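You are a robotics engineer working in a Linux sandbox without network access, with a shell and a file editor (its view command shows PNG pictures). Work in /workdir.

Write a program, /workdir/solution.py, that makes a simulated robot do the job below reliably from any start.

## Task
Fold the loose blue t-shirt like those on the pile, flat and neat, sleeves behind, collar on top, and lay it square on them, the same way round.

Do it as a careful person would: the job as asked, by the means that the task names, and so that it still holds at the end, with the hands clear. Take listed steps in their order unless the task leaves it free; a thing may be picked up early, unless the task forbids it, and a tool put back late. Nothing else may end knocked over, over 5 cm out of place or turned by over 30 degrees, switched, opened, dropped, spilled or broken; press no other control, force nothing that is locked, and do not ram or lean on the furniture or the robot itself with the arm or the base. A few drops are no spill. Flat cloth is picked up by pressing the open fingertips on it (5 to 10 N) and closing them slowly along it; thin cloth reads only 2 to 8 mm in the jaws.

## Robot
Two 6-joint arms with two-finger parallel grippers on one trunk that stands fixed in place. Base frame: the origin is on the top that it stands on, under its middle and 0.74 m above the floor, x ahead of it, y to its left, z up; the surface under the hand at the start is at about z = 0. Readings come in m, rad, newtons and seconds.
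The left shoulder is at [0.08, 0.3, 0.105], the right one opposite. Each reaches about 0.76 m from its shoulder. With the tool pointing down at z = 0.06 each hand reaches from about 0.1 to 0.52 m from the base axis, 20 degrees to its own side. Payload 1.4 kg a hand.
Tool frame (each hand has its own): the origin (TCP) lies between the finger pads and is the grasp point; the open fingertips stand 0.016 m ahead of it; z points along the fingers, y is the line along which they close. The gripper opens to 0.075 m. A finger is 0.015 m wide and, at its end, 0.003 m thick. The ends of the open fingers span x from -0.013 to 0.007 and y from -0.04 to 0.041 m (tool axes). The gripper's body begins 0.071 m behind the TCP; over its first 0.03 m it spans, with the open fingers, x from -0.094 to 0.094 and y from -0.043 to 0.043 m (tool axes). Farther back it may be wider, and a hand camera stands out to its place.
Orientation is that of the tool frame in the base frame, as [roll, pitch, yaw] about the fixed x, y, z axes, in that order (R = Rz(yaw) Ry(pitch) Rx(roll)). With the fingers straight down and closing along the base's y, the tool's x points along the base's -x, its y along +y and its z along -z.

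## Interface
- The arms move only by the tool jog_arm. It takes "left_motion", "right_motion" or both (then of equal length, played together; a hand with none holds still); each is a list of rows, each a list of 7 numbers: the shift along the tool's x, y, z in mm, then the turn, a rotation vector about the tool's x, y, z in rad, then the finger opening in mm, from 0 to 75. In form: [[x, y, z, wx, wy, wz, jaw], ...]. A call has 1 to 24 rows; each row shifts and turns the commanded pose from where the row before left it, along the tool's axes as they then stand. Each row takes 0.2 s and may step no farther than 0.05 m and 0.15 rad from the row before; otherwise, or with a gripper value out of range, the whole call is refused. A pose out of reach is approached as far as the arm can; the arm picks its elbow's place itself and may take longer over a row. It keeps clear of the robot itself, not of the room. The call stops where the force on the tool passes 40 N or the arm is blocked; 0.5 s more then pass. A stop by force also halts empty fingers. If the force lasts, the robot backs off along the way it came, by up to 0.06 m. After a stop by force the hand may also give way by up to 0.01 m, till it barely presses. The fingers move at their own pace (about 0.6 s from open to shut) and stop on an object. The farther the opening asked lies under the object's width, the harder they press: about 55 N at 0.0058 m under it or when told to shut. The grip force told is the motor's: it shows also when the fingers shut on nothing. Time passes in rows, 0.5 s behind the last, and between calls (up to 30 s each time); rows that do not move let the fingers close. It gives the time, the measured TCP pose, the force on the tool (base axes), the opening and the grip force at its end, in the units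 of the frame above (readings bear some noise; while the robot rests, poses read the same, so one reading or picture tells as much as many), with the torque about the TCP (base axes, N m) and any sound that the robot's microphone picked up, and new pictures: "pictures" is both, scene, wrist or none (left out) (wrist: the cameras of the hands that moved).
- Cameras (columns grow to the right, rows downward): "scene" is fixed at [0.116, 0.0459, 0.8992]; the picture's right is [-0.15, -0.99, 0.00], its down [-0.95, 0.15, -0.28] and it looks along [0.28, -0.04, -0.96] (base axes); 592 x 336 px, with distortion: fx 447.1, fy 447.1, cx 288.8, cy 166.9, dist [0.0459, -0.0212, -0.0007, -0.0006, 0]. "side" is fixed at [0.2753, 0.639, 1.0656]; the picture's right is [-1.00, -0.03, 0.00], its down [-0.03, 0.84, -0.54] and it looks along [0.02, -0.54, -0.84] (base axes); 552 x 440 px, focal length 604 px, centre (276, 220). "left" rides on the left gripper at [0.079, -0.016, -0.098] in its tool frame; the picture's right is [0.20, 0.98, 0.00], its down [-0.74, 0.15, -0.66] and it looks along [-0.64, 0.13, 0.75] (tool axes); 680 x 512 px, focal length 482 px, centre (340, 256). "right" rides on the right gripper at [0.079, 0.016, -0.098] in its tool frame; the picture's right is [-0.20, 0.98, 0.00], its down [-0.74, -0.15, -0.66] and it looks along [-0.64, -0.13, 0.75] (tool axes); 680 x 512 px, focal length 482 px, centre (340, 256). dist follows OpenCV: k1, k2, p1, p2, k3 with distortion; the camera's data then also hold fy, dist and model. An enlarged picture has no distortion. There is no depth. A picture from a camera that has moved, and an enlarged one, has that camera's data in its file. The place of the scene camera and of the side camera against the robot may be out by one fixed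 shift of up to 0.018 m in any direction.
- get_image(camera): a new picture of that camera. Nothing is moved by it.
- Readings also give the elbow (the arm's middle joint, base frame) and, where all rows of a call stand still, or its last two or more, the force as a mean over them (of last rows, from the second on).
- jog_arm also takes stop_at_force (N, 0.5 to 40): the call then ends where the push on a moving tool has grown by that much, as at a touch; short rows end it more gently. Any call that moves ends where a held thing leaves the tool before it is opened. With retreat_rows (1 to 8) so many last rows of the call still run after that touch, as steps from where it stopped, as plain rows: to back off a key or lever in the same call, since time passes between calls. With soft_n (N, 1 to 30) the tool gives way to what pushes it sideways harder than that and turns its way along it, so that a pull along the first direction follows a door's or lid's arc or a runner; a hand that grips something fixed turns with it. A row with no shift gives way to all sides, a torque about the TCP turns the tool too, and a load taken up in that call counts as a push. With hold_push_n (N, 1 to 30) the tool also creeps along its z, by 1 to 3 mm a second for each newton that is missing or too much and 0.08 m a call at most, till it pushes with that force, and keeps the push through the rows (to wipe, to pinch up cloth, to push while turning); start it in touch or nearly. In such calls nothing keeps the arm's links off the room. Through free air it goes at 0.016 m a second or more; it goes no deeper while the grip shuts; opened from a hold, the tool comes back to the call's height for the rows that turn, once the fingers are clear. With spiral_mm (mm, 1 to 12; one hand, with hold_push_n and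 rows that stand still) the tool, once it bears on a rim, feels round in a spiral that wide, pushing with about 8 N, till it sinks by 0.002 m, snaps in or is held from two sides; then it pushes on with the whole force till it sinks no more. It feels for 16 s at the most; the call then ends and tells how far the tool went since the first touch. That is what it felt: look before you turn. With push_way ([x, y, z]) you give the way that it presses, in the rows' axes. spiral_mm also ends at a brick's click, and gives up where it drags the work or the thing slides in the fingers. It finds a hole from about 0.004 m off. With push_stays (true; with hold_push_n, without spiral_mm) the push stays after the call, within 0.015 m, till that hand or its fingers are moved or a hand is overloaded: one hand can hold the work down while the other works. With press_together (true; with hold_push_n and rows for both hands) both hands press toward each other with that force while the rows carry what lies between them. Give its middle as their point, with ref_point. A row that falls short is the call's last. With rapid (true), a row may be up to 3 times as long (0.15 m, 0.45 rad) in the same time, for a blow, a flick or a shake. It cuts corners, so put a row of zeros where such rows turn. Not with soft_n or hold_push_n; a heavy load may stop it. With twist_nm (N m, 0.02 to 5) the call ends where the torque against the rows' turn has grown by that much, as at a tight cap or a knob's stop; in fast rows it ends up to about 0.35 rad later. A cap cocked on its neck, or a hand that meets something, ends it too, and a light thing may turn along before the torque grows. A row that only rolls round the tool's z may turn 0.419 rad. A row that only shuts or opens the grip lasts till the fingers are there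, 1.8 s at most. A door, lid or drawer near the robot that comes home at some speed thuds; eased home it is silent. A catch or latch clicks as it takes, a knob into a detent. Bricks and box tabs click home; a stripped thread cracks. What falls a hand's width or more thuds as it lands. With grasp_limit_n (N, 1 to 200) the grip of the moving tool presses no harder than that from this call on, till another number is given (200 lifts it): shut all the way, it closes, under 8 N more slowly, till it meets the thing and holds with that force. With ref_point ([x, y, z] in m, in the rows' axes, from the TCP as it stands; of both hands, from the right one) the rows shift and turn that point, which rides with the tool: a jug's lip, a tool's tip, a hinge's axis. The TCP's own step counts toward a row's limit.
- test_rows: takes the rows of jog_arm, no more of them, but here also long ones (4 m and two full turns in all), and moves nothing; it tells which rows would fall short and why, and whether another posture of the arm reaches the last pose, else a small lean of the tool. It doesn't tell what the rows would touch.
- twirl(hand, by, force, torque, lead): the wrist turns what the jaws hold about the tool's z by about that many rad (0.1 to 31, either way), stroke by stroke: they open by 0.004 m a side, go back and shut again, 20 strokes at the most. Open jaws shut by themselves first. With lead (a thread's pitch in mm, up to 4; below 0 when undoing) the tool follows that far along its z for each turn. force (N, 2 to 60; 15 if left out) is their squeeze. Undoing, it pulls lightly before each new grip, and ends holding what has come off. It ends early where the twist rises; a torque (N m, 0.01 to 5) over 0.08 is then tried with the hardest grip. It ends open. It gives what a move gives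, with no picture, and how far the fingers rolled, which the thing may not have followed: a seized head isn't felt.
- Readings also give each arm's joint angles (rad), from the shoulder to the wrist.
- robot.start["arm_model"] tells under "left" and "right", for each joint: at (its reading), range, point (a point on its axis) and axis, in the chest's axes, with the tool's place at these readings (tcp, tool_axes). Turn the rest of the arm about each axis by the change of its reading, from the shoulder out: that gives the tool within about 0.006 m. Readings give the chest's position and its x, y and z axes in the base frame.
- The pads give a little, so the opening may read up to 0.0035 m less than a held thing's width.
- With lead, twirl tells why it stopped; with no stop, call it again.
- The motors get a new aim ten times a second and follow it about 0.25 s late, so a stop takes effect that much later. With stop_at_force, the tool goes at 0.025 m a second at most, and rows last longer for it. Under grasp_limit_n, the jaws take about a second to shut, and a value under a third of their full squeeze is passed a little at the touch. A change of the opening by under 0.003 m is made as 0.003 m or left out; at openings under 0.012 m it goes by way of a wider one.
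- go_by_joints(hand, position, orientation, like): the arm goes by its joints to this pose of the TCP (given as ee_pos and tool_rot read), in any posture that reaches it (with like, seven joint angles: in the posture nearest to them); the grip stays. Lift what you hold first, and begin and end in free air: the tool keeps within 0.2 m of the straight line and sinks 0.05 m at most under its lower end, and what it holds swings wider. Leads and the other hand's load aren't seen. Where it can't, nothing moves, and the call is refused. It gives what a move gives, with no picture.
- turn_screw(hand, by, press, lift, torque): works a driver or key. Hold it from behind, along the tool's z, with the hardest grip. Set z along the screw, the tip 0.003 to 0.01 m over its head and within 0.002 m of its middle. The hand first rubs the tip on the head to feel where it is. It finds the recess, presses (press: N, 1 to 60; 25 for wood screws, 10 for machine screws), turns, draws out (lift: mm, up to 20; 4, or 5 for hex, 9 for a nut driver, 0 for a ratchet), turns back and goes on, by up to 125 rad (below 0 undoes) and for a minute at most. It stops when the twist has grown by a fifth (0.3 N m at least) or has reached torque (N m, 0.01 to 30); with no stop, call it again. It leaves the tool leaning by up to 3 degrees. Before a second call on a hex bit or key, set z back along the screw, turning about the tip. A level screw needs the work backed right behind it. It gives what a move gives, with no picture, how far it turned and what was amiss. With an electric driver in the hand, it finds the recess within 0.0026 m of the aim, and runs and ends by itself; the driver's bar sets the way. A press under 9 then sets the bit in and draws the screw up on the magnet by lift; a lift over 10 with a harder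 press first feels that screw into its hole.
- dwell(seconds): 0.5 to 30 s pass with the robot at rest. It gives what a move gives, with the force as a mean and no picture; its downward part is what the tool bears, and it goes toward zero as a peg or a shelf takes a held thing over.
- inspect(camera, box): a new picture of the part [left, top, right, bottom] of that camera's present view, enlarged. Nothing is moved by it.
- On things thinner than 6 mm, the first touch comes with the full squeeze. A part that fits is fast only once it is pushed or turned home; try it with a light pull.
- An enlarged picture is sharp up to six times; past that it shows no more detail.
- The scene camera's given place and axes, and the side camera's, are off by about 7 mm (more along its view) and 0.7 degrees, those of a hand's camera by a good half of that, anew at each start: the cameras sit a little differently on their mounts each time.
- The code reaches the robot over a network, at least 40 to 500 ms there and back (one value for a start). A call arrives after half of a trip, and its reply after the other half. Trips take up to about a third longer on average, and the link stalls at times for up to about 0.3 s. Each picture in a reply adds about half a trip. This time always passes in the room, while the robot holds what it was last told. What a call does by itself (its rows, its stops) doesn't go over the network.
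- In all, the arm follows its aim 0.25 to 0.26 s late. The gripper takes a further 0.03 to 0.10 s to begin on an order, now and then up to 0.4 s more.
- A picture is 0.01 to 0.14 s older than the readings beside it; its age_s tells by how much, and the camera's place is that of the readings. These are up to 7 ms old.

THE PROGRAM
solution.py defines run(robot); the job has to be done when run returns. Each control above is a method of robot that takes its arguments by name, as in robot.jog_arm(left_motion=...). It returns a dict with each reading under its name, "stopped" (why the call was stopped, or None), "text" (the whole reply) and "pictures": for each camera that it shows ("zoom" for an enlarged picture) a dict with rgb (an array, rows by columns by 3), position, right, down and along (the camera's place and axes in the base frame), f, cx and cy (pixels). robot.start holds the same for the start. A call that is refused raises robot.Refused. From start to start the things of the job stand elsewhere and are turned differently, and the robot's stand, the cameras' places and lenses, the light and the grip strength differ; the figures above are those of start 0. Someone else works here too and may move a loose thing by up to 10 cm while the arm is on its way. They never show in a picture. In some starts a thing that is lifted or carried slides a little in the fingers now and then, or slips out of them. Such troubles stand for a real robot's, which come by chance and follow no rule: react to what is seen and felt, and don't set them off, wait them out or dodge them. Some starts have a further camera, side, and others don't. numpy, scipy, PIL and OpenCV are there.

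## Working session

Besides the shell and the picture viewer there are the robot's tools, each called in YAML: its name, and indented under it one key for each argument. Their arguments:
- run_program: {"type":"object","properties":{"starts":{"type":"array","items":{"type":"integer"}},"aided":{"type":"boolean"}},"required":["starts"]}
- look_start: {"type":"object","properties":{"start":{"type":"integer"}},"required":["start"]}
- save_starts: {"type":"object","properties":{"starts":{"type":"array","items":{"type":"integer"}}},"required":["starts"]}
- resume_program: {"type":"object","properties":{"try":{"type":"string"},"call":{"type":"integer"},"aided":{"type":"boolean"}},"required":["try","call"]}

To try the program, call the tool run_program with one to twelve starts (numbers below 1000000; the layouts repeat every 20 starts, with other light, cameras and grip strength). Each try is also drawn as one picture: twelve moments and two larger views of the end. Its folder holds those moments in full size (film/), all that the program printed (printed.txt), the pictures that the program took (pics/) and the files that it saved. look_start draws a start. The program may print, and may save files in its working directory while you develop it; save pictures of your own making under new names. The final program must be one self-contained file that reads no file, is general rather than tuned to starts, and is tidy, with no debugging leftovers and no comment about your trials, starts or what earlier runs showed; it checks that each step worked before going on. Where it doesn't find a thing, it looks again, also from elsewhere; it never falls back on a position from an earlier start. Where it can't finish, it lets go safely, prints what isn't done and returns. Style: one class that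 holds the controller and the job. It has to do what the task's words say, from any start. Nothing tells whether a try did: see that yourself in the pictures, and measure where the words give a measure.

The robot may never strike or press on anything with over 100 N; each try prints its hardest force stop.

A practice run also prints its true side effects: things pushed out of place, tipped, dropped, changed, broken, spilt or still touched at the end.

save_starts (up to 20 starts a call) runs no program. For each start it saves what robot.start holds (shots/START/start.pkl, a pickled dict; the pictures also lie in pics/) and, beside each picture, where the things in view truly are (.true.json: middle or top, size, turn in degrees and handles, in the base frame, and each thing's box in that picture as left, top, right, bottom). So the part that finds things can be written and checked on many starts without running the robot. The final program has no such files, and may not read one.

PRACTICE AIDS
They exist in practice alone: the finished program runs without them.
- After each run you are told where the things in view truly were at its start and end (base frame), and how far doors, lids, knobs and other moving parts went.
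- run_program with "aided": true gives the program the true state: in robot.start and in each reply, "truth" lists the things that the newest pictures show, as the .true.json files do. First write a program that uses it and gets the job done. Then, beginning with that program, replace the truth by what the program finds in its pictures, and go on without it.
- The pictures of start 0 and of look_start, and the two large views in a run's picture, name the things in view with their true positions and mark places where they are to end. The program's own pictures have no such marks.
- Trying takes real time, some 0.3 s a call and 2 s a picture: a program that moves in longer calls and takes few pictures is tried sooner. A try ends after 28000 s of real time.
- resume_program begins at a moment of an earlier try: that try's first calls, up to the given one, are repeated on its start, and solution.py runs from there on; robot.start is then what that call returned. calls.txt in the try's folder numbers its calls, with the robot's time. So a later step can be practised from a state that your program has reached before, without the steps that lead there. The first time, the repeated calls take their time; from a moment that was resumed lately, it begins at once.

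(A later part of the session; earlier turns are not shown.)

View /tmp/a.png

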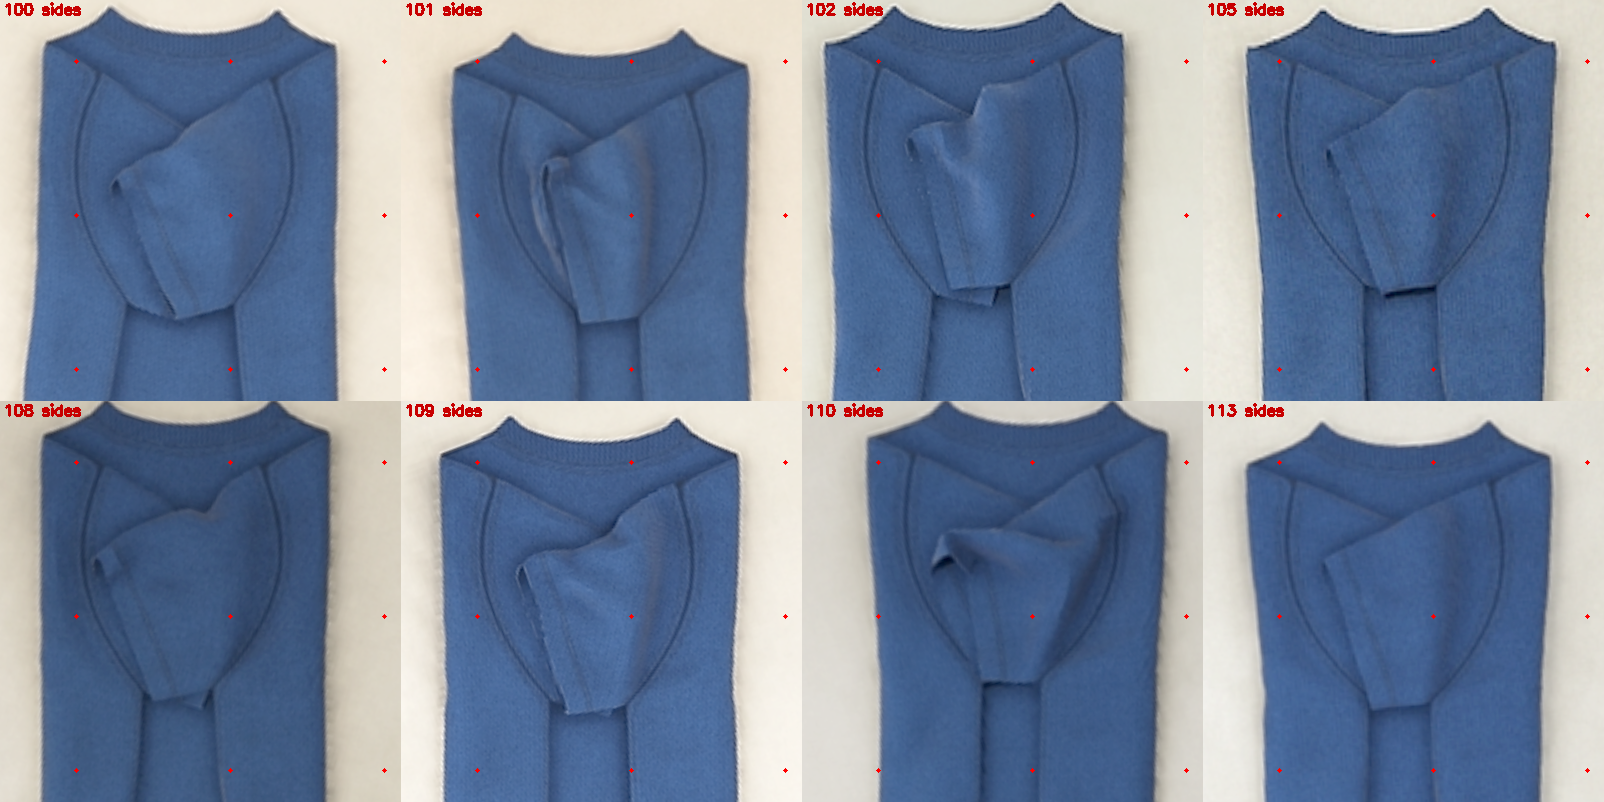

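```bash
cd /workdir; ls dev; cat dev/mk.sh; cat dev/p1.py
```

```text
base.py
bites.py
calfit.py
calfit2.py
calfit3.py
caps.npz
caps.py
cloth.py
core.py
e0.py
e1.py
e10.py
e11.py
e12.py
e13.py
e14.py
e15.py
e16.py
e17.py
e18.py
e19.py
e2.py
e3.py
e4.py
e5.py
e6.py
e7.py
e8.py
e9.py
err.sh
ev.py
fake.py
fk.sh
k1.py
lab.py
lab2.py
last.py
mk.sh
mont.py
mot.py
p1.py
p1_v18.py
p2.py
p2_v18.py
piles.npy
plan.py
t1.py
t2.py
tops.py
tz.py
wr.py
cd /workdir; (cat dev/p1.py dev/p2.py dev/lab2.py; cat dev/$1.py) > solution.py
"""Folds a t-shirt that lies face down and lays it on a pile of folded ones.

A frame is (x, y, yaw) on the table. In a frame, u runs toward the collar and v to the left of it.
A pose of a hand is (position, rotation, jaw opening in mm, force that it exerts in N).
"""
import cv2
import numpy as np
from scipy.optimize import least_squares, lsq_linear
from scipy.spatial import cKDTree
from scipy.spatial.transform import Rotation

HANDS = ('left', 'right')
SIDE = {'left': 1, 'right': -1}
UP = np.array([0.0, 0.0, 1.0])
DOWN = np.diag([-1.0, 1.0, -1.0])
FREE = np.zeros(3)

# The arm: its moving joints, their stiffness (N m / rad) and how far friction makes them trail (rad).
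JOINTS = [0, 1, 3, 4, 5, 6]
STIFFNESS = np.array([80.0, 80.0, 80.0, 10.0, 10.0, 10.0])
LAG_RISING = np.array([0.007, 0.013, 0.015, 0.018, 0.018, 0.020])
LAG_FALLING = np.array([0.007, 0.013, 0.023, 0.018, 0.018, 0.020])
TIP = 0.016

# Likely size of the unknown errors: a camera's shift and turn, then an arm's base shift and joint offsets.
SCENE_SPREAD = np.repeat([0.012, 0.01], 3)
HAND_SPREAD = np.repeat([0.003, 0.006, 0.02, 0.03, 0.03], 3)

# The cut of the shirt, from the middle of its hem.
HALF_SHIRT = np.array([(0, 0), (0, 0.1665), (0.263, 0.1675), (0.2505, 0.206), (0.336, 0.260), (0.349, 0.253),
                       (0.393, 0.178), (0.436, 0.074), (0.451, 0.054), (0.441, 0.038), (0.435, 0)])
SHIRT = np.r_[HALF_SHIRT, HALF_SHIRT[-2:0:-1] * [1, -1]]

FOLDED = np.array([0.229, 0.189])
FOLD_LINE = 0.094

# The part of the table that is mapped, and the map's cell.
MAP_LOW, MAP_HIGH, CELL = np.array([0.0, -0.42]), np.array([0.74, 0.76]), 0.002


def turn(vector):
    return cv2.Rodrigues(np.asarray(vector, float))[0]


def turn_vector(matrix):
    return Rotation.from_matrix(matrix).as_rotvec()


def wrapped(angle):
    return (angle + np.pi) % (2 * np.pi) - np.pi


def heading(yaw):
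    return np.array([np.cos(yaw), np.sin(yaw), 0.0])


def tool(yaw, lean=0.0, toward=0.0):
    """A tool turned by yaw whose fingers lean out of the vertical in the direction 'toward'."""
    return turn(-lean * heading(toward + np.pi / 2)) @ turn(yaw * UP) @ DOWN


def place(frame, u, v, z=0.0):
    return np.array([frame[0], frame[1], z]) + u * heading(frame[2]) + v * heading(frame[2] + np.pi / 2)


def into(frame, points):
    return (points[..., :2] - frame[:2]) @ turn(frame[2] * UP)[:2, :2]


def out_of(frame, points):
    return points @ turn(frame[2] * UP)[:2, :2].T + frame[:2]


def swivelled(frame, pivot, angle):
    """The frame turned about one of its own points."""
    yaw = frame[2] + angle
    return np.r_[out_of(frame, pivot) - out_of(np.array([0, 0, yaw]), pivot), yaw]


def box(size):
    return np.array([(-1, -1), (-1, 1), (1, 1), (1, -1)]) * size / 2


def apart(a, b):
    """The gap between two convex polygons; below zero where they overlap."""
    edges = np.r_[a - np.roll(a, 1, 0), b - np.roll(b, 1, 0)]
    normals = edges[:, ::-1] * [1, -1] / np.linalg.norm(edges, axis=1)[:, None]
    on_a, on_b = a @ normals.T, b @ normals.T
    return max((on_a.min(0) - on_b.max(0)).max(), (on_b.min(0) - on_a.max(0)).max())


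def outline_gap(polygon):
    """A function that gives the signed distance of points from the polygon's outline."""
    ends = zip(polygon, np.roll(polygon, -1, 0))
    dots = np.concatenate([np.linspace(a, b, int(np.linalg.norm(b - a) / 0.001) + 1, endpoint=False) for a, b in ends])
    normals = (np.roll(dots, -1, 0) - dots)[:, ::-1] * [-1, 1]
    tree = cKDTree(dots)

    def gap(points):
        distance, nearest = tree.query(points)
        offset = np.sum((points - dots[nearest]) * normals[nearest], 1) / np.linalg.norm(normals[nearest], axis=1)
        return np.where(distance > 0.002, np.copysign(distance, offset), offset)
    return gap


def project(camera, points):
    offset = np.asarray(points, float) - camera['position']
    depth = np.maximum(offset @ camera['along'], 1e-6)
    x, y = offset @ camera['right'] / depth, offset @ camera['down'] / depth
    if 'dist' in camera:
        k1, k2, p1, p2, k3 = camera['dist']
        r2 = np.minimum(x * x + y * y, 1.5)
        gain = 1 + r2 * (k1 + r2 * (k2 + r2 * k3))
        x, y = x * gain + 2 * p1 * x * y + p2 * (r2 + 2 * x * x), y * gain + p1 * (r2 + 2 * y * y) + 2 * p2 * x * y
    return np.stack([camera['cx'] + camera['f'] * x, camera['cy'] + camera.get('fy', camera['f']) * y], -1)


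def sight_lines(camera, pixels):
    lens = np.array([[camera['f'], 0, camera['cx']], [0, camera.get('fy', camera['f']), camera['cy']], [0, 0, 1]], float)
    if not len(pixels):
        return np.zeros((0, 3))
    flat = cv2.undistortPoints(pixels[:, None], lens, np.array(camera.get('dist', np.zeros(5)), float))[:, 0]
    return np.c_[flat, np.ones(len(flat))]


def on_plane(camera, lines, z):
    """Where the sight lines meet the plane at height z, and how far off that is."""
    ways = lines @ np.array([camera['right'], camera['down'], camera['along']])
    reach = (z - camera['position'][2]) / np.minimum(ways[:, 2], -1e-3)
    return (camera['position'] + ways * reach[:, None])[:, :2], reach


def top_view(camera, image, z):
    """The image laid on the plane at height z: rows along x, columns along y, zero where unseen."""
    x, y = np.meshgrid(*(np.arange(a, b, CELL) for a, b in zip(MAP_LOW, MAP_HIGH)), indexing='ij')
    pixel = np.clip(project(camera, np.stack([x, y, np.full_like(x, z)], -1)) - 0.5, -9, 1e4).astype(np.float32)
    return cv2.remap(image.astype(np.float32), pixel[..., 0], pixel[..., 1], cv2.INTER_LINEAR)


def map_points(mask):
    return np.argwhere(mask) * CELL + MAP_LOW


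def map_mask(polygon):
    mask = np.zeros([len(np.arange(a, b, CELL)) for a, b in zip(MAP_LOW, MAP_HIGH)], np.uint8)
    return cv2.fillPoly(mask, [np.round((polygon - MAP_LOW) / CELL)[:, ::-1].astype(np.int32)], 1) > 0


def grown(mask, size):
    return cv2.dilate(mask.astype(np.uint8), np.ones((size, size))) > 0


def shrunk(mask, size):
    return cv2.erode(mask.astype(np.uint8), np.ones((size, size))) > 0


def cloth_and_table(rgb):
    """Masks of the blue cloth and of the light table top."""
    smooth = cv2.GaussianBlur(rgb.astype(np.float32), (0, 0), 0.8)
    red = smooth[..., 0]
    blue = (smooth[..., 2] - red) / (smooth.sum(-1) + 30) > 0.07
    cloth = grown(shrunk(blue, 5), 5)
    return cloth, (red > 0.5 * np.percentile(red, 90)) & ~cloth


def cloth_edge(camera):
    """Sight lines to the places where the cloth ends on the bare table."""
    cloth, table = cloth_and_table(camera['rgb'])
    hidden = grown(shrunk(~cloth & ~table, 7), 15)
    rows, columns = np.nonzero(cloth & ~shrunk(cloth, 3) & grown(table, 7) & ~hidden)
    return sight_lines(camera, np.c_[columns, rows] + 0.5)


def pattern(weights, frame):
    """The cells of a map that carry weight, as points in the frame, and their shares of the weight."""
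    return into(frame, map_points(weights != 0)), weights[weights != 0] / np.abs(weights).sum()


def outline_pattern(polygon):
    """A pattern of cloth inside the polygon and table round it."""
    frame = np.r_[(MAP_LOW + MAP_HIGH) / 2 - polygon.mean(0), 0]
    inside = map_mask(out_of(frame, polygon))
    return pattern(2.0 * inside - grown(inside, 19), frame)


def best_match(evidence, points, weights, yaws, step=1):
    """The frame in which a pattern agrees best with the map of evidence, and its score (1 at best)."""
    cell = step * CELL
    half = int(np.linalg.norm(points, axis=1).max() / cell) + 2
    coarse = cv2.blur(evidence, (step, step))[::step, ::step]
    best = (-np.inf, None)
    for yaw in yaws:
        kernel = np.zeros((2 * half + 1, 2 * half + 1), np.float32)
        np.add.at(kernel, tuple(np.round(out_of(np.array([0, 0, yaw]), points) / cell).astype(int).T + half), weights)
        score = cv2.filter2D(coarse, -1, kernel, borderType=cv2.BORDER_CONSTANT)
        at = np.unravel_index(score.argmax(), score.shape)
        if score[at] > best[0]:
            best = (score[at], np.r_[MAP_LOW + cell * np.array(at), wrapped(yaw)])
    return best[1], float(best[0])


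def silhouette(evidence, spot):
    """The outline of the piece of cloth that lies at the spot or nearest to it; None if there is none."""
    cloth = grown(shrunk(evidence > 0.3, 3), 3).astype(np.uint8)
    shapes = cv2.findContours(cloth, cv2.RETR_EXTERNAL, cv2.CHAIN_APPROX_NONE)[0]
    shapes = [(shape[:, 0, ::-1] * CELL + MAP_LOW).astype(np.float32) for shape in shapes]
    return max((shape for shape in shapes if cv2.contourArea(shape) > 0.012), default=None,
               key=lambda shape: cv2.pointPolygonTest(shape, (float(spot[0]), float(spot[1])), True))


def rectangle(outline, yaw):
    """The frame and size of the rectangle along the outline's straight sides that is turned least from yaw."""
    hull = cv2.convexHull(outline)[:, 0]
    sides = (hull - np.roll(hull, 1, 0)) @ [1, 1j]
    for sharpness in (0, 3, 3):
        slants = np.exp(4j * (np.angle(sides) - yaw))
        yaw += np.angle(np.sum(np.abs(sides) * np.exp(sharpness * slants.real) * slants)) / 4
    flat = into(np.array([0, 0, yaw]), hull)
    middle = out_of(np.array([0, 0, yaw]), (flat.min(0) + flat.max(0)) / 2)
    return np.r_[middle, wrapped(yaw)], np.ptp(flat, axis=0) + CELL


def flanks(edge, u):
    """How far to the left of its frame the strip's left and right edges lie at u."""
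    near = edge[np.abs(edge[:, 0] - u) < 0.02, 1]
    found = [near[np.abs(side * near - FOLD_LINE) < 0.05] for side in (1, -1)]
    return np.array([np.median(v) if len(v) > 3 else np.nan for v in found])


class GiveUp(Exception):
    pass


class ShirtFolder:
    def __init__(self, robot):
        self.robot = robot
        self.last = robot.start
        self.errors = {'scene': np.zeros(6), 'left': np.zeros(15), 'right': np.zeros(15)}
        self.model, self.aim, self.q, self.lag, self.jaw = {}, {}, {}, {}, {}
        chest = np.array(robot.start['chest position'])
        for hand in HANDS:
            m = robot.start['arm_model'][hand]
            axes = np.array(m['axis'])[JOINTS]
            self.model[hand] = dict(
                at=np.array(m['at'])[JOINTS], range=np.array(m['range'])[JOINTS],
                point=np.array(m['point'])[JOINTS] + chest, axis=axes / np.linalg.norm(axes, axis=1)[:, None],
                tcp=np.array(m['tcp']) + chest, tool=Rotation.from_matrix(np.array(m['tool_axes']).T).as_matrix())
            self.jaw[hand] = min(75.0, 1000 * self.last[hand + '_gripper_width'])
        camera = robot.start['pictures']['left']
        p, R, _ = self.forward('left', self.joints('left'))
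        self.mount = R.T @ (camera['position'] - p), R.T @ np.array([camera['right'], camera['down'], camera['along']]).T
        self.motif = None

    # Kinematics

    def forward(self, hand, q):
        """The tool's pose as the robot reads it at these joint angles, and its Jacobian."""
        m = self.model[hand]
        R, t = np.eye(3), np.zeros(3)
        points, axes = np.empty((6, 3)), np.empty((6, 3))
        for i in range(6):
            points[i], axes[i] = R @ m['point'][i] + t, R @ m['axis'][i]
            step = turn(axes[i] * (q[i] - m['at'][i]))
            R, t = step @ R, step @ (t - points[i]) + points[i]
        p = R @ m['tcp'] + t
        return p, R @ m['tool'], np.r_[np.cross(axes, p - points).T, axes.T]

    def actual(self, hand, q):
        """The same with the arm's errors put right."""
        p, R, J = self.forward(hand, q + self.errors[hand][9:])
        return p + self.errors[hand][6:9], R, J

    def inverse(self, hand, p, R, q=None):
        """Joint angles that truly reach p, as near to the rotation R as the arm can be there."""
        m = self.model[hand]
        if q is None:
            q = m['at'].copy()
            radial = self.radial(hand, p)
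            q[0] = radial * m['axis'][0, 2]
            q[5] = np.clip(wrapped(np.arctan2(-R[0, 1], R[1, 1]) - radial) * m['axis'][5, 2], -2, 2)
        weight = np.array([1, 1, 1, 0.05, 0.05, 0.05])
        low, high = m['range'][:, 0] + 0.05, m['range'][:, 1] - 0.05
        low[2], high[3] = 0.6, 1.38
        q = np.clip(q, low, high)
        for _ in range(30):
            at, rot, J = self.actual(hand, q)
            error = np.r_[p - at, cv2.Rodrigues(R @ rot.T)[0].ravel()] * weight
            change = lsq_linear(np.r_[J * weight[:, None], 1e-3 * np.eye(6)], np.r_[error, np.zeros(6)], method='bvls',
                                bounds=(np.maximum(low - q, -0.4), np.minimum(high - q, 0.4))).x
            q = q + change
            if np.abs(change).max() < 2e-3:
                break
        return q

    def radial(self, hand, p):
        base = self.model[hand]['point'][0]
        return np.arctan2(p[1] - base[1], p[0] - base[0])

    def joints(self, hand):
        return np.array(self.last[hand + '_joint angles'])[JOINTS]

    def measured(self, hand):
        return self.actual(hand, self.joints(hand))[:2]

    def planned(self, hand):
        return self.actual(hand, self.q[hand])[:2]

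    # Motion

    def anchor(self, hand):
        """Gives the arm an absolute aim where it stands, so that the relative rows start from a known pose."""
        self.q[hand], self.lag[hand] = self.joints(hand), np.zeros(6)
        p, R = np.array(self.last[hand + '_ee_pos']), self.last[hand + '_tool_rot']
        self.aim[hand] = (p, Rotation.from_euler('xyz', R).as_matrix())
        self.last = self.robot.go_by_joints(hand=hand, position=p.tolist(), orientation=list(R))

    def motor_aim(self, hand, p, R, force):
        """The pose to command so that the soft joints, with their friction, reach p and R and exert the force."""
        q = self.inverse(hand, p, R, self.q[hand])
        self.lag[hand] = np.clip(self.lag[hand] + 4 * (q - self.q[hand]), -LAG_FALLING, LAG_RISING)
        self.q[hand] = q
        give = force @ self.actual(hand, q)[2][:3] / STIFFNESS
        limits = self.model[hand]['range']
        return self.forward(hand, np.clip(q + self.lag[hand] + give, limits[:, 0] + 0.01, limits[:, 1] - 0.01))[:2]

    def play(self, paths, **options):
        """Moves the hands together along their lists of poses."""
        rows = {hand: [] for hand in paths}
        for k in range(max(map(len, paths.values()))):
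            steps = {hand: path[min(k, len(path) - 1)] for hand, path in paths.items()}
            aims = {hand: self.motor_aim(hand, p, R, force) for hand, (p, R, _, force) in steps.items()}
            parts = int(max(max(np.linalg.norm(p - self.aim[hand][0]) / 0.049,
                                np.linalg.norm(turn_vector(self.aim[hand][1].T @ R)) / 0.148)
                            for hand, (p, R) in aims.items())) + 1
            for hand, (p, R) in aims.items():
                p0, R0 = self.aim[hand]
                spin = turn_vector(R0.T @ R) / parts
                self.jaw[hand] = float(steps[hand][2])
                for i in range(parts):
                    shift = (R0 @ turn(spin * i)).T @ (p - p0) * 1000 / parts
                    rows[hand].append([*map(float, shift), *map(float, spin), self.jaw[hand]])
                self.aim[hand] = (p, R)
        for i in range(0, len(rows[hand]), 24):
            self.last = self.robot.jog_arm(**{hand + '_motion': rows[hand][i:i + 24] for hand in rows}, **options)
            if self.last['stopped'] or 'out of reach' in self.last['text']:
                for hand in paths:
                    self.anchor(hand)
                return False
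        return True

    def line(self, hand, *stops, step=0.025, start=None):
        """Poses along straight lines through the stops."""
        p0, R0, jaw0, force0 = start or (*self.planned(hand), self.jaw[hand], FREE)
        path = []
        for p, R, jaw, force in stops:
            spin = turn_vector(R0.T @ R)
            n = int(max(np.linalg.norm(p - p0) / step, np.linalg.norm(spin) / 0.11)) + 1
            path += [(p0 + (p - p0) * t, R0 @ turn(spin * t), jaw0 + (jaw - jaw0) * t, force0 + (force - force0) * t)
                     for t in np.arange(1, n + 1) / n]
            p0, R0, jaw0, force0 = p, R, jaw, force
        return path

    def swing(self, hand, p, R, jaw):
        """Poses of a free move by the joints that doesn't dip on its way."""
        q0, q1 = self.q[hand], self.inverse(hand, p, R)
        p0, R0, _ = self.actual(hand, q0)
        p1, R1, _ = self.actual(hand, q1)
        n = int(max(np.linalg.norm(p1 - p0) / 0.036, np.linalg.norm(turn_vector(R0.T @ R1)) / 0.115)) + 1
        path = []
        for t in np.arange(1, n + 1) / n:
            at, rot, _ = self.actual(hand, q0 + (q1 - q0) * t)
            at[2] = max(at[2], p0[2] + (p1[2] - p0[2]) * t)
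            path.append((at, rot, jaw, FREE))
        return path

    @staticmethod
    def touching(spot, R, jaw):
        """The TCP's place when the middle of the fingertips is over the spot and their lowest corner at its height."""
        return spot - TIP * R[:, 2] + UP * (abs(R[2, 1]) * (jaw / 2000 + 0.002) + abs(R[2, 0]) * 0.005)

    # Seeing

    def snap(self, name):
        picture = self.robot.get_image(camera=name)['pictures'][name]
        return dict(picture, name=name, q=self.joints(name) if name in HANDS else None)

    def corrected(self, view):
        """The picture with its camera's errors put right."""
        name, errors = view['name'], self.errors[view['name']]
        if name in HANDS:
            p, R, _ = self.forward(name, view['q'])
            true_p, true_R, _ = self.actual(name, view['q'])
            position = true_p + true_R @ (R.T @ (view['position'] - p) + errors[:3])
            rotation = true_R @ turn(errors[3:6]) @ R.T
        else:
            position, rotation = view['position'] + errors[:3], turn(errors[3:6])
        return dict(view, position=position, **{axis: rotation @ view[axis] for axis in ('right', 'down', 'along')})

    def evidence(self, view, z):
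        """A map that is 1 on cloth, -1 on the table and 0 where neither is seen."""
        cloth, table = cloth_and_table(view['rgb'])
        return top_view(self.corrected(view), 1.0 * cloth - table, z)

    def fit_cameras(self, views, shirt):
        """Fits the shirt's frame and the errors of these cameras and arms to the flat shirt's outline."""
        gap = outline_gap(SHIRT)
        names = sorted({view['name'] for view in views})
        spreads = [HAND_SPREAD if name in HANDS else SCENE_SPREAD for name in names]
        sightings = []
        for view in views:
            lines = cloth_edge(view)
            points, reach = on_plane(self.corrected(view), lines, 0.002)
            leeway = 0.025 + 0.12 * reach * (view['name'] in HANDS)
            chosen = np.flatnonzero(np.abs(gap(into(shirt, points))) < np.minimum(leeway, 0.09))
            chosen = chosen[::len(chosen) // 150 + 1]
            noise = 0.0005 + 0.008 * reach[chosen] ** 2 if view['name'] in HANDS else 0.001
            sightings.append((view, lines[chosen], noise))

        def misfits(x):
            for name, spread, part in zip(names, spreads, np.split(x[3:], np.cumsum([len(s) for s in spreads]))):
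                self.errors[name] = part * spread
            frame = shirt + 0.01 * x[:3]
            return [gap(into(frame, on_plane(self.corrected(view), lines, 0.002)[0])) / noise
                    for view, lines, noise in sightings]

        def cost(x, scale):
            misfit = np.concatenate(misfits(x))
            drift = [self.actual(view['name'], view['q'])[0] - self.forward(view['name'], view['q'])[0]
                     for view in views if view['name'] in HANDS]
            return np.r_[misfit / np.sqrt(1 + np.abs(misfit) / scale + (misfit / scale) ** 2),
                         4 * x[3:], 400 * np.ravel(drift)]

        x = np.concatenate([np.zeros(3)] + [self.errors[name] / spread for name, spread in zip(names, spreads)])
        for scale in (30, 8, 3):
            x = least_squares(cost, x, args=(scale,), max_nfev=8).x
        return shirt + 0.01 * x[:3], [np.mean(np.abs(m) < 4) if len(m) else 0.0 for m in misfits(x)]
```

```bash
cd /workdir; cat dev/p2.py
```

```text
    def find_shirt(self, cut=SHIRT, yaws=np.radians(np.arange(-180, 180, 6))):
        """The frame of a shirt of this outline in the scene picture, its score and its edge in that frame."""
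        view = self.snap('scene')
        frame, score = best_match(self.evidence(view, 0.003), *outline_pattern(cut - [0.25, 0]), yaws, step=3)
        frame[:2] = place(frame, -0.25, 0)[:2]
        return (*self.fit_outline(view, frame, cut), score)

    def fit_outline(self, view, frame, cut):
        gap = outline_gap(cut)
        points = on_plane(self.corrected(view), cloth_edge(view), 0.003)[0]
        near = points[np.abs(gap(into(frame, points))) < 0.03]
        fit = least_squares(lambda x: np.r_[gap(into(x, near)), 0.1 * (x - frame)], frame,
                            loss='cauchy', f_scale=0.005, x_scale=0.01)
        return fit.x, into(fit.x, points)

    def find_hem(self, near):
        """The frame of the strip's lower half, from the middle of its hem."""
        view = self.snap('scene')
        edge = into(near, on_plane(self.corrected(view), cloth_edge(view), 0.005)[0])
        hem = edge[(np.abs(edge[:, 0]) < 0.05) & (np.abs(edge[:, 1]) < 0.06), 0]
        u = np.median(hem) if len(hem) > 10 else 0.0
        self.note('hem', u, flanks(edge, u + 0.03), flanks(edge, u + 0.17))
        low, high = np.nan_to_num([flanks(edge, u + 0.03).mean(), flanks(edge, u + 0.17).mean()])
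        return np.r_[place(near, u, low)[:2], near[2] + (high - low) / 0.14]

    def look_down(self, spot):
        """Pictures from the left hand's camera straight above the spot, with the fingers shut and open."""
        top = heading(self.radial('left', spot) - 0.7)
        R = np.array([np.cross(top, UP), -top, -UP]).T @ self.mount[1].T
        p = np.array([spot[0], spot[1], 0.38]) - 0.03 * top - R @ self.mount[0]
        views = []
        for jaw in (0, 75):
            self.go({'left': (p, R, jaw)})
            views.append(self.snap('left'))
        return views

    def overview(self, views, z):
        return np.clip(sum(self.evidence(view, z) for view in views), -1, 1)

    def see_folded(self, near, z, beside=None):
        """A folded shirt near this frame: its frame, size, outline and printed motif. None if there is none."""
        for _ in range(3):
            views = self.look_down(near)
            evidence = self.overview(views, z)
            if beside is not None:
                evidence[map_mask(out_of(beside, box(FOLDED + 0.03)))] = 0
            outline = silhouette(evidence, near)
            if outline is None:
                return None
            frame, size = rectangle(outline, near[2])
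            if np.linalg.norm((frame - near)[:2]) < 0.04:
                break
            near = frame
        inside = shrunk(map_mask(cv2.convexHull(outline)[:, 0]), 13)
        face = self.overview(views, z + 0.01) * inside
        if self.motif:
            yaws = frame[2] + np.add.outer(np.arange(4) * np.pi / 2, np.arange(-0.15, 0.16, 0.05)).ravel()
            turned, score = best_match(face, *self.motif, yaws)
            self.note('motif', turned, score)
            frame, size = rectangle(outline, turned[2])
        return frame, size, outline, pattern((face - face[inside].mean()) * inside, frame)

    # Handling

    def go(self, goals):
        """Swings the hands to (position, rotation, jaw)."""
        return self.play({hand: self.swing(hand, *goal) for hand, goal in goals.items()})

    def park(self, *hands):
        rest = {'left': (np.array([0.22, 0.47, 0.15]), tool(0.8, 0.2, 0.8), 75),
                'right': (np.array([0.3, -0.3, 0.13]), tool(0.0, 0.1, 0.0), 75)}
        self.go({hand: rest[hand] for hand in hands})

    def tip(self, hand):
        """The spot on the table under the fingertips."""
        p, R = self.measured(hand)
        return (p + TIP * R[:, 2]) * [1, 1, 0]

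    def hover(self, spots, height=0.05):
        """Brings the fingertips over their spots; spots: hand -> (spot, rotation, jaw)."""
        return self.go({hand: (self.touching(spot, R, jaw) + height * UP, R, jaw) for hand, (spot, R, jaw) in spots.items()})

    def press(self, spots, push):
        paths = {}
        for hand, (spot, R, jaw) in spots.items():
            p = self.touching(spot, R, jaw)
            paths[hand] = (self.line(hand, (p + 0.016 * UP, R, jaw, FREE)) +
                           [(p + z * UP, R, jaw, FREE) for z in (0.01, 0.005, 0)] + [(p, R, jaw, -push * UP)] * 2)
        return self.play(paths)

    def rise(self, hands, height=0.07):
        poses = {hand: self.planned(hand) for hand in hands}
        return self.play({hand: [(p, R, self.jaw[hand], FREE)] + self.line(hand, (p + height * UP, R, self.jaw[hand], FREE))
                          for hand, (p, R) in poses.items()})

    def rub(self, spots, push, friction=0.6):
        """Poses that press the fingertips along a list of (spot, rotation, jaw), against the friction."""
        path = []
        for (before, _, _), (spot, R, jaw) in zip(spots, spots[1:]):
            way = (spot - before) / max(np.linalg.norm(spot - before), 0.004)
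            path.append((self.touching(spot, R, jaw), R, jaw, push * (friction * way - UP)))
        return path

    def slide_shirt(self, start, goal):
        """Slides the flat shirt over the table under both hands."""
        holds, spots = {}, {}
        for hand in HANDS:
            v = 0.135 * SIDE[hand]
            ahead = (place(goal, 0.25, v) - place(start, 0.25, v))[0]
            holds[hand] = (0.24 + 0.08 * np.clip(ahead / 0.05, -1, 1), v)
            spot = place(start, *holds[hand], 0.002)
            spots[hand] = (spot, tool(start[2], 0.3 * (spot[0] > 0.45), start[2]), 40)
        self.hover(spots)
        self.press(spots, 4)
        way = max(np.linalg.norm(place(goal, *hold) - place(start, *hold)) for hold in holds.values())
        steps = np.linspace(0, 1, int(way / 0.015) + 3)
        self.play({hand: self.rub([(place(start + (goal - start) * t, u, v + 0.002 * SIDE[hand] * min(1, 3 * t), 0.002),
                                    turn((goal[2] - start[2]) * t * UP) @ spots[hand][1], 40) for t in steps], 4)
                   for hand, (u, v) in holds.items()})
        self.rise(HANDS)

    def calibrate(self, shirt):
        """Looks at the flat shirt with both hands' cameras and finds the errors of arms and cameras from its outline."""
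        views = [self.snap('scene')]
        for hand in HANDS:
            side = SIDE[hand]
            for u, v, yaw, lean, toward in ((0.12, 0.12, -0.9, 0.1, -0.9), (0.38, 0.18, -2.1, 0.2, -0.8),
                                            (0.33, 0.2, -1.57, 0.2, -1.2)):
                self.go({hand: (place(shirt, u, side * v, 0.125), tool(side * yaw, lean, side * toward), 75)})
                views.append(self.snap(hand))
            self.park(hand)
        return self.fit_cameras(views, shirt)

    def holds(self, hand, least=0.0006):
        return self.last[hand + '_gripper_width'] > least

    def pinch(self, grips, push=2.5, height=0.04):
        """Pinches up edges of cloth; grips: hand -> (spot of the inner finger, way to the outer one, rotation, jaw).

        The inner finger stays on its spot while the outer one sweeps the edge toward it. What the friction has held
        the hand back by is measured and made up for before the outer finger meets the edge.
        """
        lead = {hand: np.zeros(3) for hand in grips}

        def spot(hand, width):
            inner, outward = grips[hand][:2]
            return inner + outward * width / 2000 + lead[hand]

        def sweep(hand, widths):
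            _, outward, R, _ = grips[hand]
            return [(self.touching(spot(hand, width), R, width), R, width, -push * (UP + 0.9 * outward * (width > 0)))
                    for width in widths]

        spots = {hand: (spot(hand, jaw), R, jaw) for hand, (_, _, R, jaw) in grips.items()}
        self.hover(spots, height)
        if not (self.press(spots, push) and
                self.play({hand: sweep(hand, jaw - np.array([0, 6, 12, 12])) for hand, (_, _, _, jaw) in grips.items()})):
            return []
        for hand in grips:
            lead[hand] = np.clip((spot(hand, self.jaw[hand]) - self.tip(hand)) * [0.8, 0.8, 0], -0.012, 0.012)
        self.play({hand: sweep(hand, [*np.linspace(self.jaw[hand], 0, 7), 0, 0]) for hand in grips})
        return [hand for hand in grips if self.holds(hand, 0.0013)]

    def let_go(self, ways, wipe=0.02, jaw=30, lift=0.07):
        """Opens the jaws and wipes the pinched edge out along the way given for each hand."""
        paths = {}
        for hand, way in ways.items():
            p, R = self.planned(hand)
            paths[hand] = [(p, R, width, FREE) for width in (14, jaw, jaw)] + self.line(
                hand, (p + wipe * way + 0.006 * UP, R, jaw, FREE), (p + (wipe + 0.005) * way + lift * UP, R, jaw, FREE),
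                step=0.02, start=(p, R, jaw, FREE))
        self.play(paths)

    def fold_side(self, hand, shirt, depth=0.024, tilt=0.18, push=2.5, fold=0.104, skew=0.022, end_lean=0.0, wipe=0.02):
        """Takes the sleeve by its cuff and lays it, with that side of the body, over the back."""
        side = SIDE[hand]
        cuff = SHIRT[3] + 0.75 * (SHIRT[4] - SHIRT[3])
        ahead, across = heading(shirt[2]), side * heading(shirt[2] + np.pi / 2)
        outward = heading(shirt[2] + side * (np.pi / 2 + 0.55))

        def rotation(t):
            yaw = shirt[2] + side * 0.55 * (1 - t)
            return tool(yaw, tilt * (1 - t) - end_lean * t, yaw - side * np.pi / 2)

        spot = place(shirt, cuff[0], side * cuff[1], -0.001) - depth * outward
        for attempt in range(3):
            if self.pinch({hand: (spot - 0.004 * attempt * outward, outward, rotation(0), 44 + 4 * attempt)}, push + attempt):
                break
            self.let_go({hand: outward}, wipe=0.005, lift=0.04)
        start = self.tip(hand)
        bite = (spot - start) @ outward
        end = place(shirt, cuff[0] + skew, side * (2 * fold - cuff[1] + 0.012 + bite), 0.018 if side > 0 else 0.024)
        path = []
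        for angle in np.linspace(0, np.pi, 17):
            t = (1 - np.cos(angle)) / 2
            tip = start + (end - start) * t + (0.045 * UP - 0.03 * ahead) * np.sin(angle)
            path.append((tip - TIP * rotation(t)[:, 2], rotation(t), 0, FREE))
        self.play({hand: path})
        self.let_go({hand: -across}, wipe)
        self.park(hand)

    def fold_half(self, strip, edge, push=2.5, depth=0.026, tilt=0.0, jaw=44, inset=0.018, lean=0.48, yaw=0.4, end_yaw=0.0,
                  pull=0.11, height=0.11, end_z=0.038, end_lean=0.05, spread=0.004, wipe=0.012):
        """Takes both shoulders and lays them on the hem."""
        def rotation(hand, frame, forward, splay):
            inward = frame[2] - SIDE[hand] * np.pi / 2
            return turn(-forward * heading(frame[2] + np.pi / 2)) @ tool(inward + SIDE[hand] * splay, lean, inward)

        ahead, grips, top = heading(strip[2]), {}, flanks(edge, 0.395)
        for (hand, side), flank in zip(SIDE.items(), top):
            v = flank - side * inset * 0.4
            shoulder = edge[(np.abs(edge[:, 0] - 0.43) < 0.025) & (np.abs(edge[:, 1] - v + side * 0.004) < 0.005), 0]
            outward = heading(strip[2] + side * yaw)
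            grips[hand] = (place(strip, min(np.median(shoulder), 0.438), v, -0.001) - depth * outward, outward)
        empty = list(HANDS)
        for attempt in range(3):
            held = self.pinch({hand: (grips[hand][0] - 0.004 * attempt * grips[hand][1], grips[hand][1],
                                      rotation(hand, strip, -tilt, yaw), jaw + 4 * attempt) for hand in empty}, push + attempt)
            empty = [hand for hand in empty if hand not in held]
            if not empty:
                break
            self.let_go({hand: ahead for hand in empty}, wipe=0.005, lift=0.04)
        start = {hand: self.tip(hand) for hand in HANDS}

        def pulled(hand, t):
            R = rotation(hand, strip, 0.45 * t, yaw)
            return start[hand] + pull * t * ahead + 0.025 * min(1, 4 * t) * UP - TIP * R[:, 2], R, 0, FREE

        self.play({hand: [pulled(hand, t) for t in np.linspace(0, 1, 10)] for hand in HANDS})
        lower = self.find_hem(np.r_[place(strip, pull, 0)[:2], strip[2]])
        paths = {hand: [] for hand in HANDS}
        for hand, side in SIDE.items():
            u, v = into(strip, start[hand])
            far = start[hand] + pull * ahead + 0.025 * UP
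            near = place(lower, 0.437 - u, v - top.mean() + side * spread, end_z)
            for angle in np.linspace(0, np.pi, 21)[1:]:
                t = (1 - np.cos(angle)) / 2
                R = rotation(hand, strip + (lower - strip) * t, 0.45 + (end_lean - 0.45) * t + 0.2 * np.sin(angle),
                             yaw + (end_yaw - yaw) * t)
                paths[hand].append((far + (near - far) * t + height * np.sin(angle) * UP - TIP * R[:, 2], R, 0, FREE))
        self.play(paths)
        self.let_go({hand: -heading(lower[2]) for hand in HANDS}, wipe=wipe, lift=0.06)
        self.park('right')
        return np.r_[place(lower, 0.095, 0)[:2], wrapped(lower[2] + np.pi)]

    def shove(self, frames, push=3.0, z=0.006):
        """Slides and turns the folded shirt through these frames under the left hand's open fingertips."""
        slack = np.clip(0.5 * (frames[-1][2] - frames[0][2]), -0.18, 0.18)
        frames = [frame + [0, 0, slack * t] for frame, t in zip(frames, np.linspace(0, 1, len(frames)))]
        radials = [self.radial('left', frame) for frame in frames]
        yaw = np.mean([radial - frame[2] for radial, frame in zip(radials, frames)])
        reach = max(np.hypot(*(frame - self.model['left']['point'][0])[:2]) for frame in frames)
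        lean = np.clip(3 * (reach - 0.42), 0, 0.5)
        spots = [(place(frame, 0, 0, z), tool(frame[2] + yaw, lean, frame[2] + yaw), 75) for frame in frames]
        self.hover({'left': spots[0]}, 0.05)
        self.press({'left': spots[0]}, push)
        self.play({'left': self.rub(spots + spots[-1:], push)})
        self.rise(['left'])

    @staticmethod
    def route(start, goal):
        """Frames from start to goal that swing out round the pile."""
        middle = np.array([goal[0], 0.7 * start[1] + 0.3 * goal[1], (start[2] + goal[2]) / 2])
        steps = int(max(np.linalg.norm((goal - start)[:2]) / 0.015, abs(goal[2] - start[2]) / 0.1)) + 3
        return [(1 - t) ** 2 * start + 2 * t * (1 - t) * middle + t ** 2 * goal for t in np.linspace(0, 1, steps)]

    @staticmethod
    def plan_drag(pile, grip, bias, trail=0.17):
        """Where the folded shirt has to wait so that, drawn by the grip, it trails onto the pile.

        Gives that frame, the point that the shirt swivels about at the end of the drag, and the swivel's angle.
        """
        forward = grip / np.linalg.norm(grip)
        pivot = grip - trail * forward
        goal = swivelled(pile, 0.75 * grip, bias)
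        for swivel in np.arange(0, 1.3, 0.03):
            frame = swivelled(goal, pivot, -swivel)
            while apart(out_of(frame, box(FOLDED)), out_of(pile, box(FOLDED))) < 0.04:
                frame[:2] = out_of(frame, -0.005 * forward)
            if out_of(frame, box(FOLDED))[:, 0].max() < 0.64:
                break
        return frame, pivot, swivel

    def drag(self, bundle, size, pile, grip, bias, trail=0.17, depth=0.035, tilt=0.18, height=0.085, short=0.0):
        """Pinches the folded shirt near a corner, draws it up onto the pile and lets go."""
        forward = grip / np.linalg.norm(grip)
        bearing = np.arctan2(forward[1], forward[0])
        outward = heading(bundle[2] + bearing)
        rim = forward * np.min(size / 2 / np.abs(forward)) - 0.008 * forward
        R = tool(bundle[2] + bearing - np.pi / 2, tilt, bundle[2] + bearing + np.pi)
        self.pinch({'left': (place(bundle, *rim, -0.001) - depth * outward, outward, R, 66)}, 3.0, 0.07)
        start = self.tip('left')
        held = into(bundle, start)
        pivot = grip - trail * forward
        goal = swivelled(pile, held, bias)
        swivel = wrapped(goal[2] - bundle[2])
        frames = [swivelled(goal, pivot, -angle) for angle in swivel * np.linspace(1, 0, int(abs(swivel) / 0.08) + 1)]
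        frames = [bundle + (np.r_[frames[0][:2], bundle[2]] - bundle) * t for t in np.linspace(0, 1, 19)[:-1]] + frames
        spots = np.array([place(frame, *(held - short * forward)) for frame in frames]); spots[0] = start
        way = np.r_[0, np.cumsum(np.linalg.norm(np.diff(spots, axis=0), axis=1))]
        lifts = np.interp(way, [0, 0.03, 0.07, way[-1] - 0.08, way[-1]], [0, 0.06, height, height, 0.062])
        path = []
        for frame, spot, z in zip(frames, spots, lifts):
            yaw = frame[2] + bearing - np.pi / 2
            R = turn(yaw * UP) @ turn([-0.1, 0, 0]) @ turn([0, 0.2 * min(1, z / 0.06), 0]) @ DOWN
            path.append((spot + z * UP - TIP * R[:, 2], R, 0, FREE))
        self.play({'left': path[:1] + self.line('left', *path[1:], step=0.02, start=path[0])})
        self.let_go({'left': heading(pile[2] + bearing)}, wipe=0.012, jaw=40, lift=0.09)

    def note(self, *words):
        pass
```

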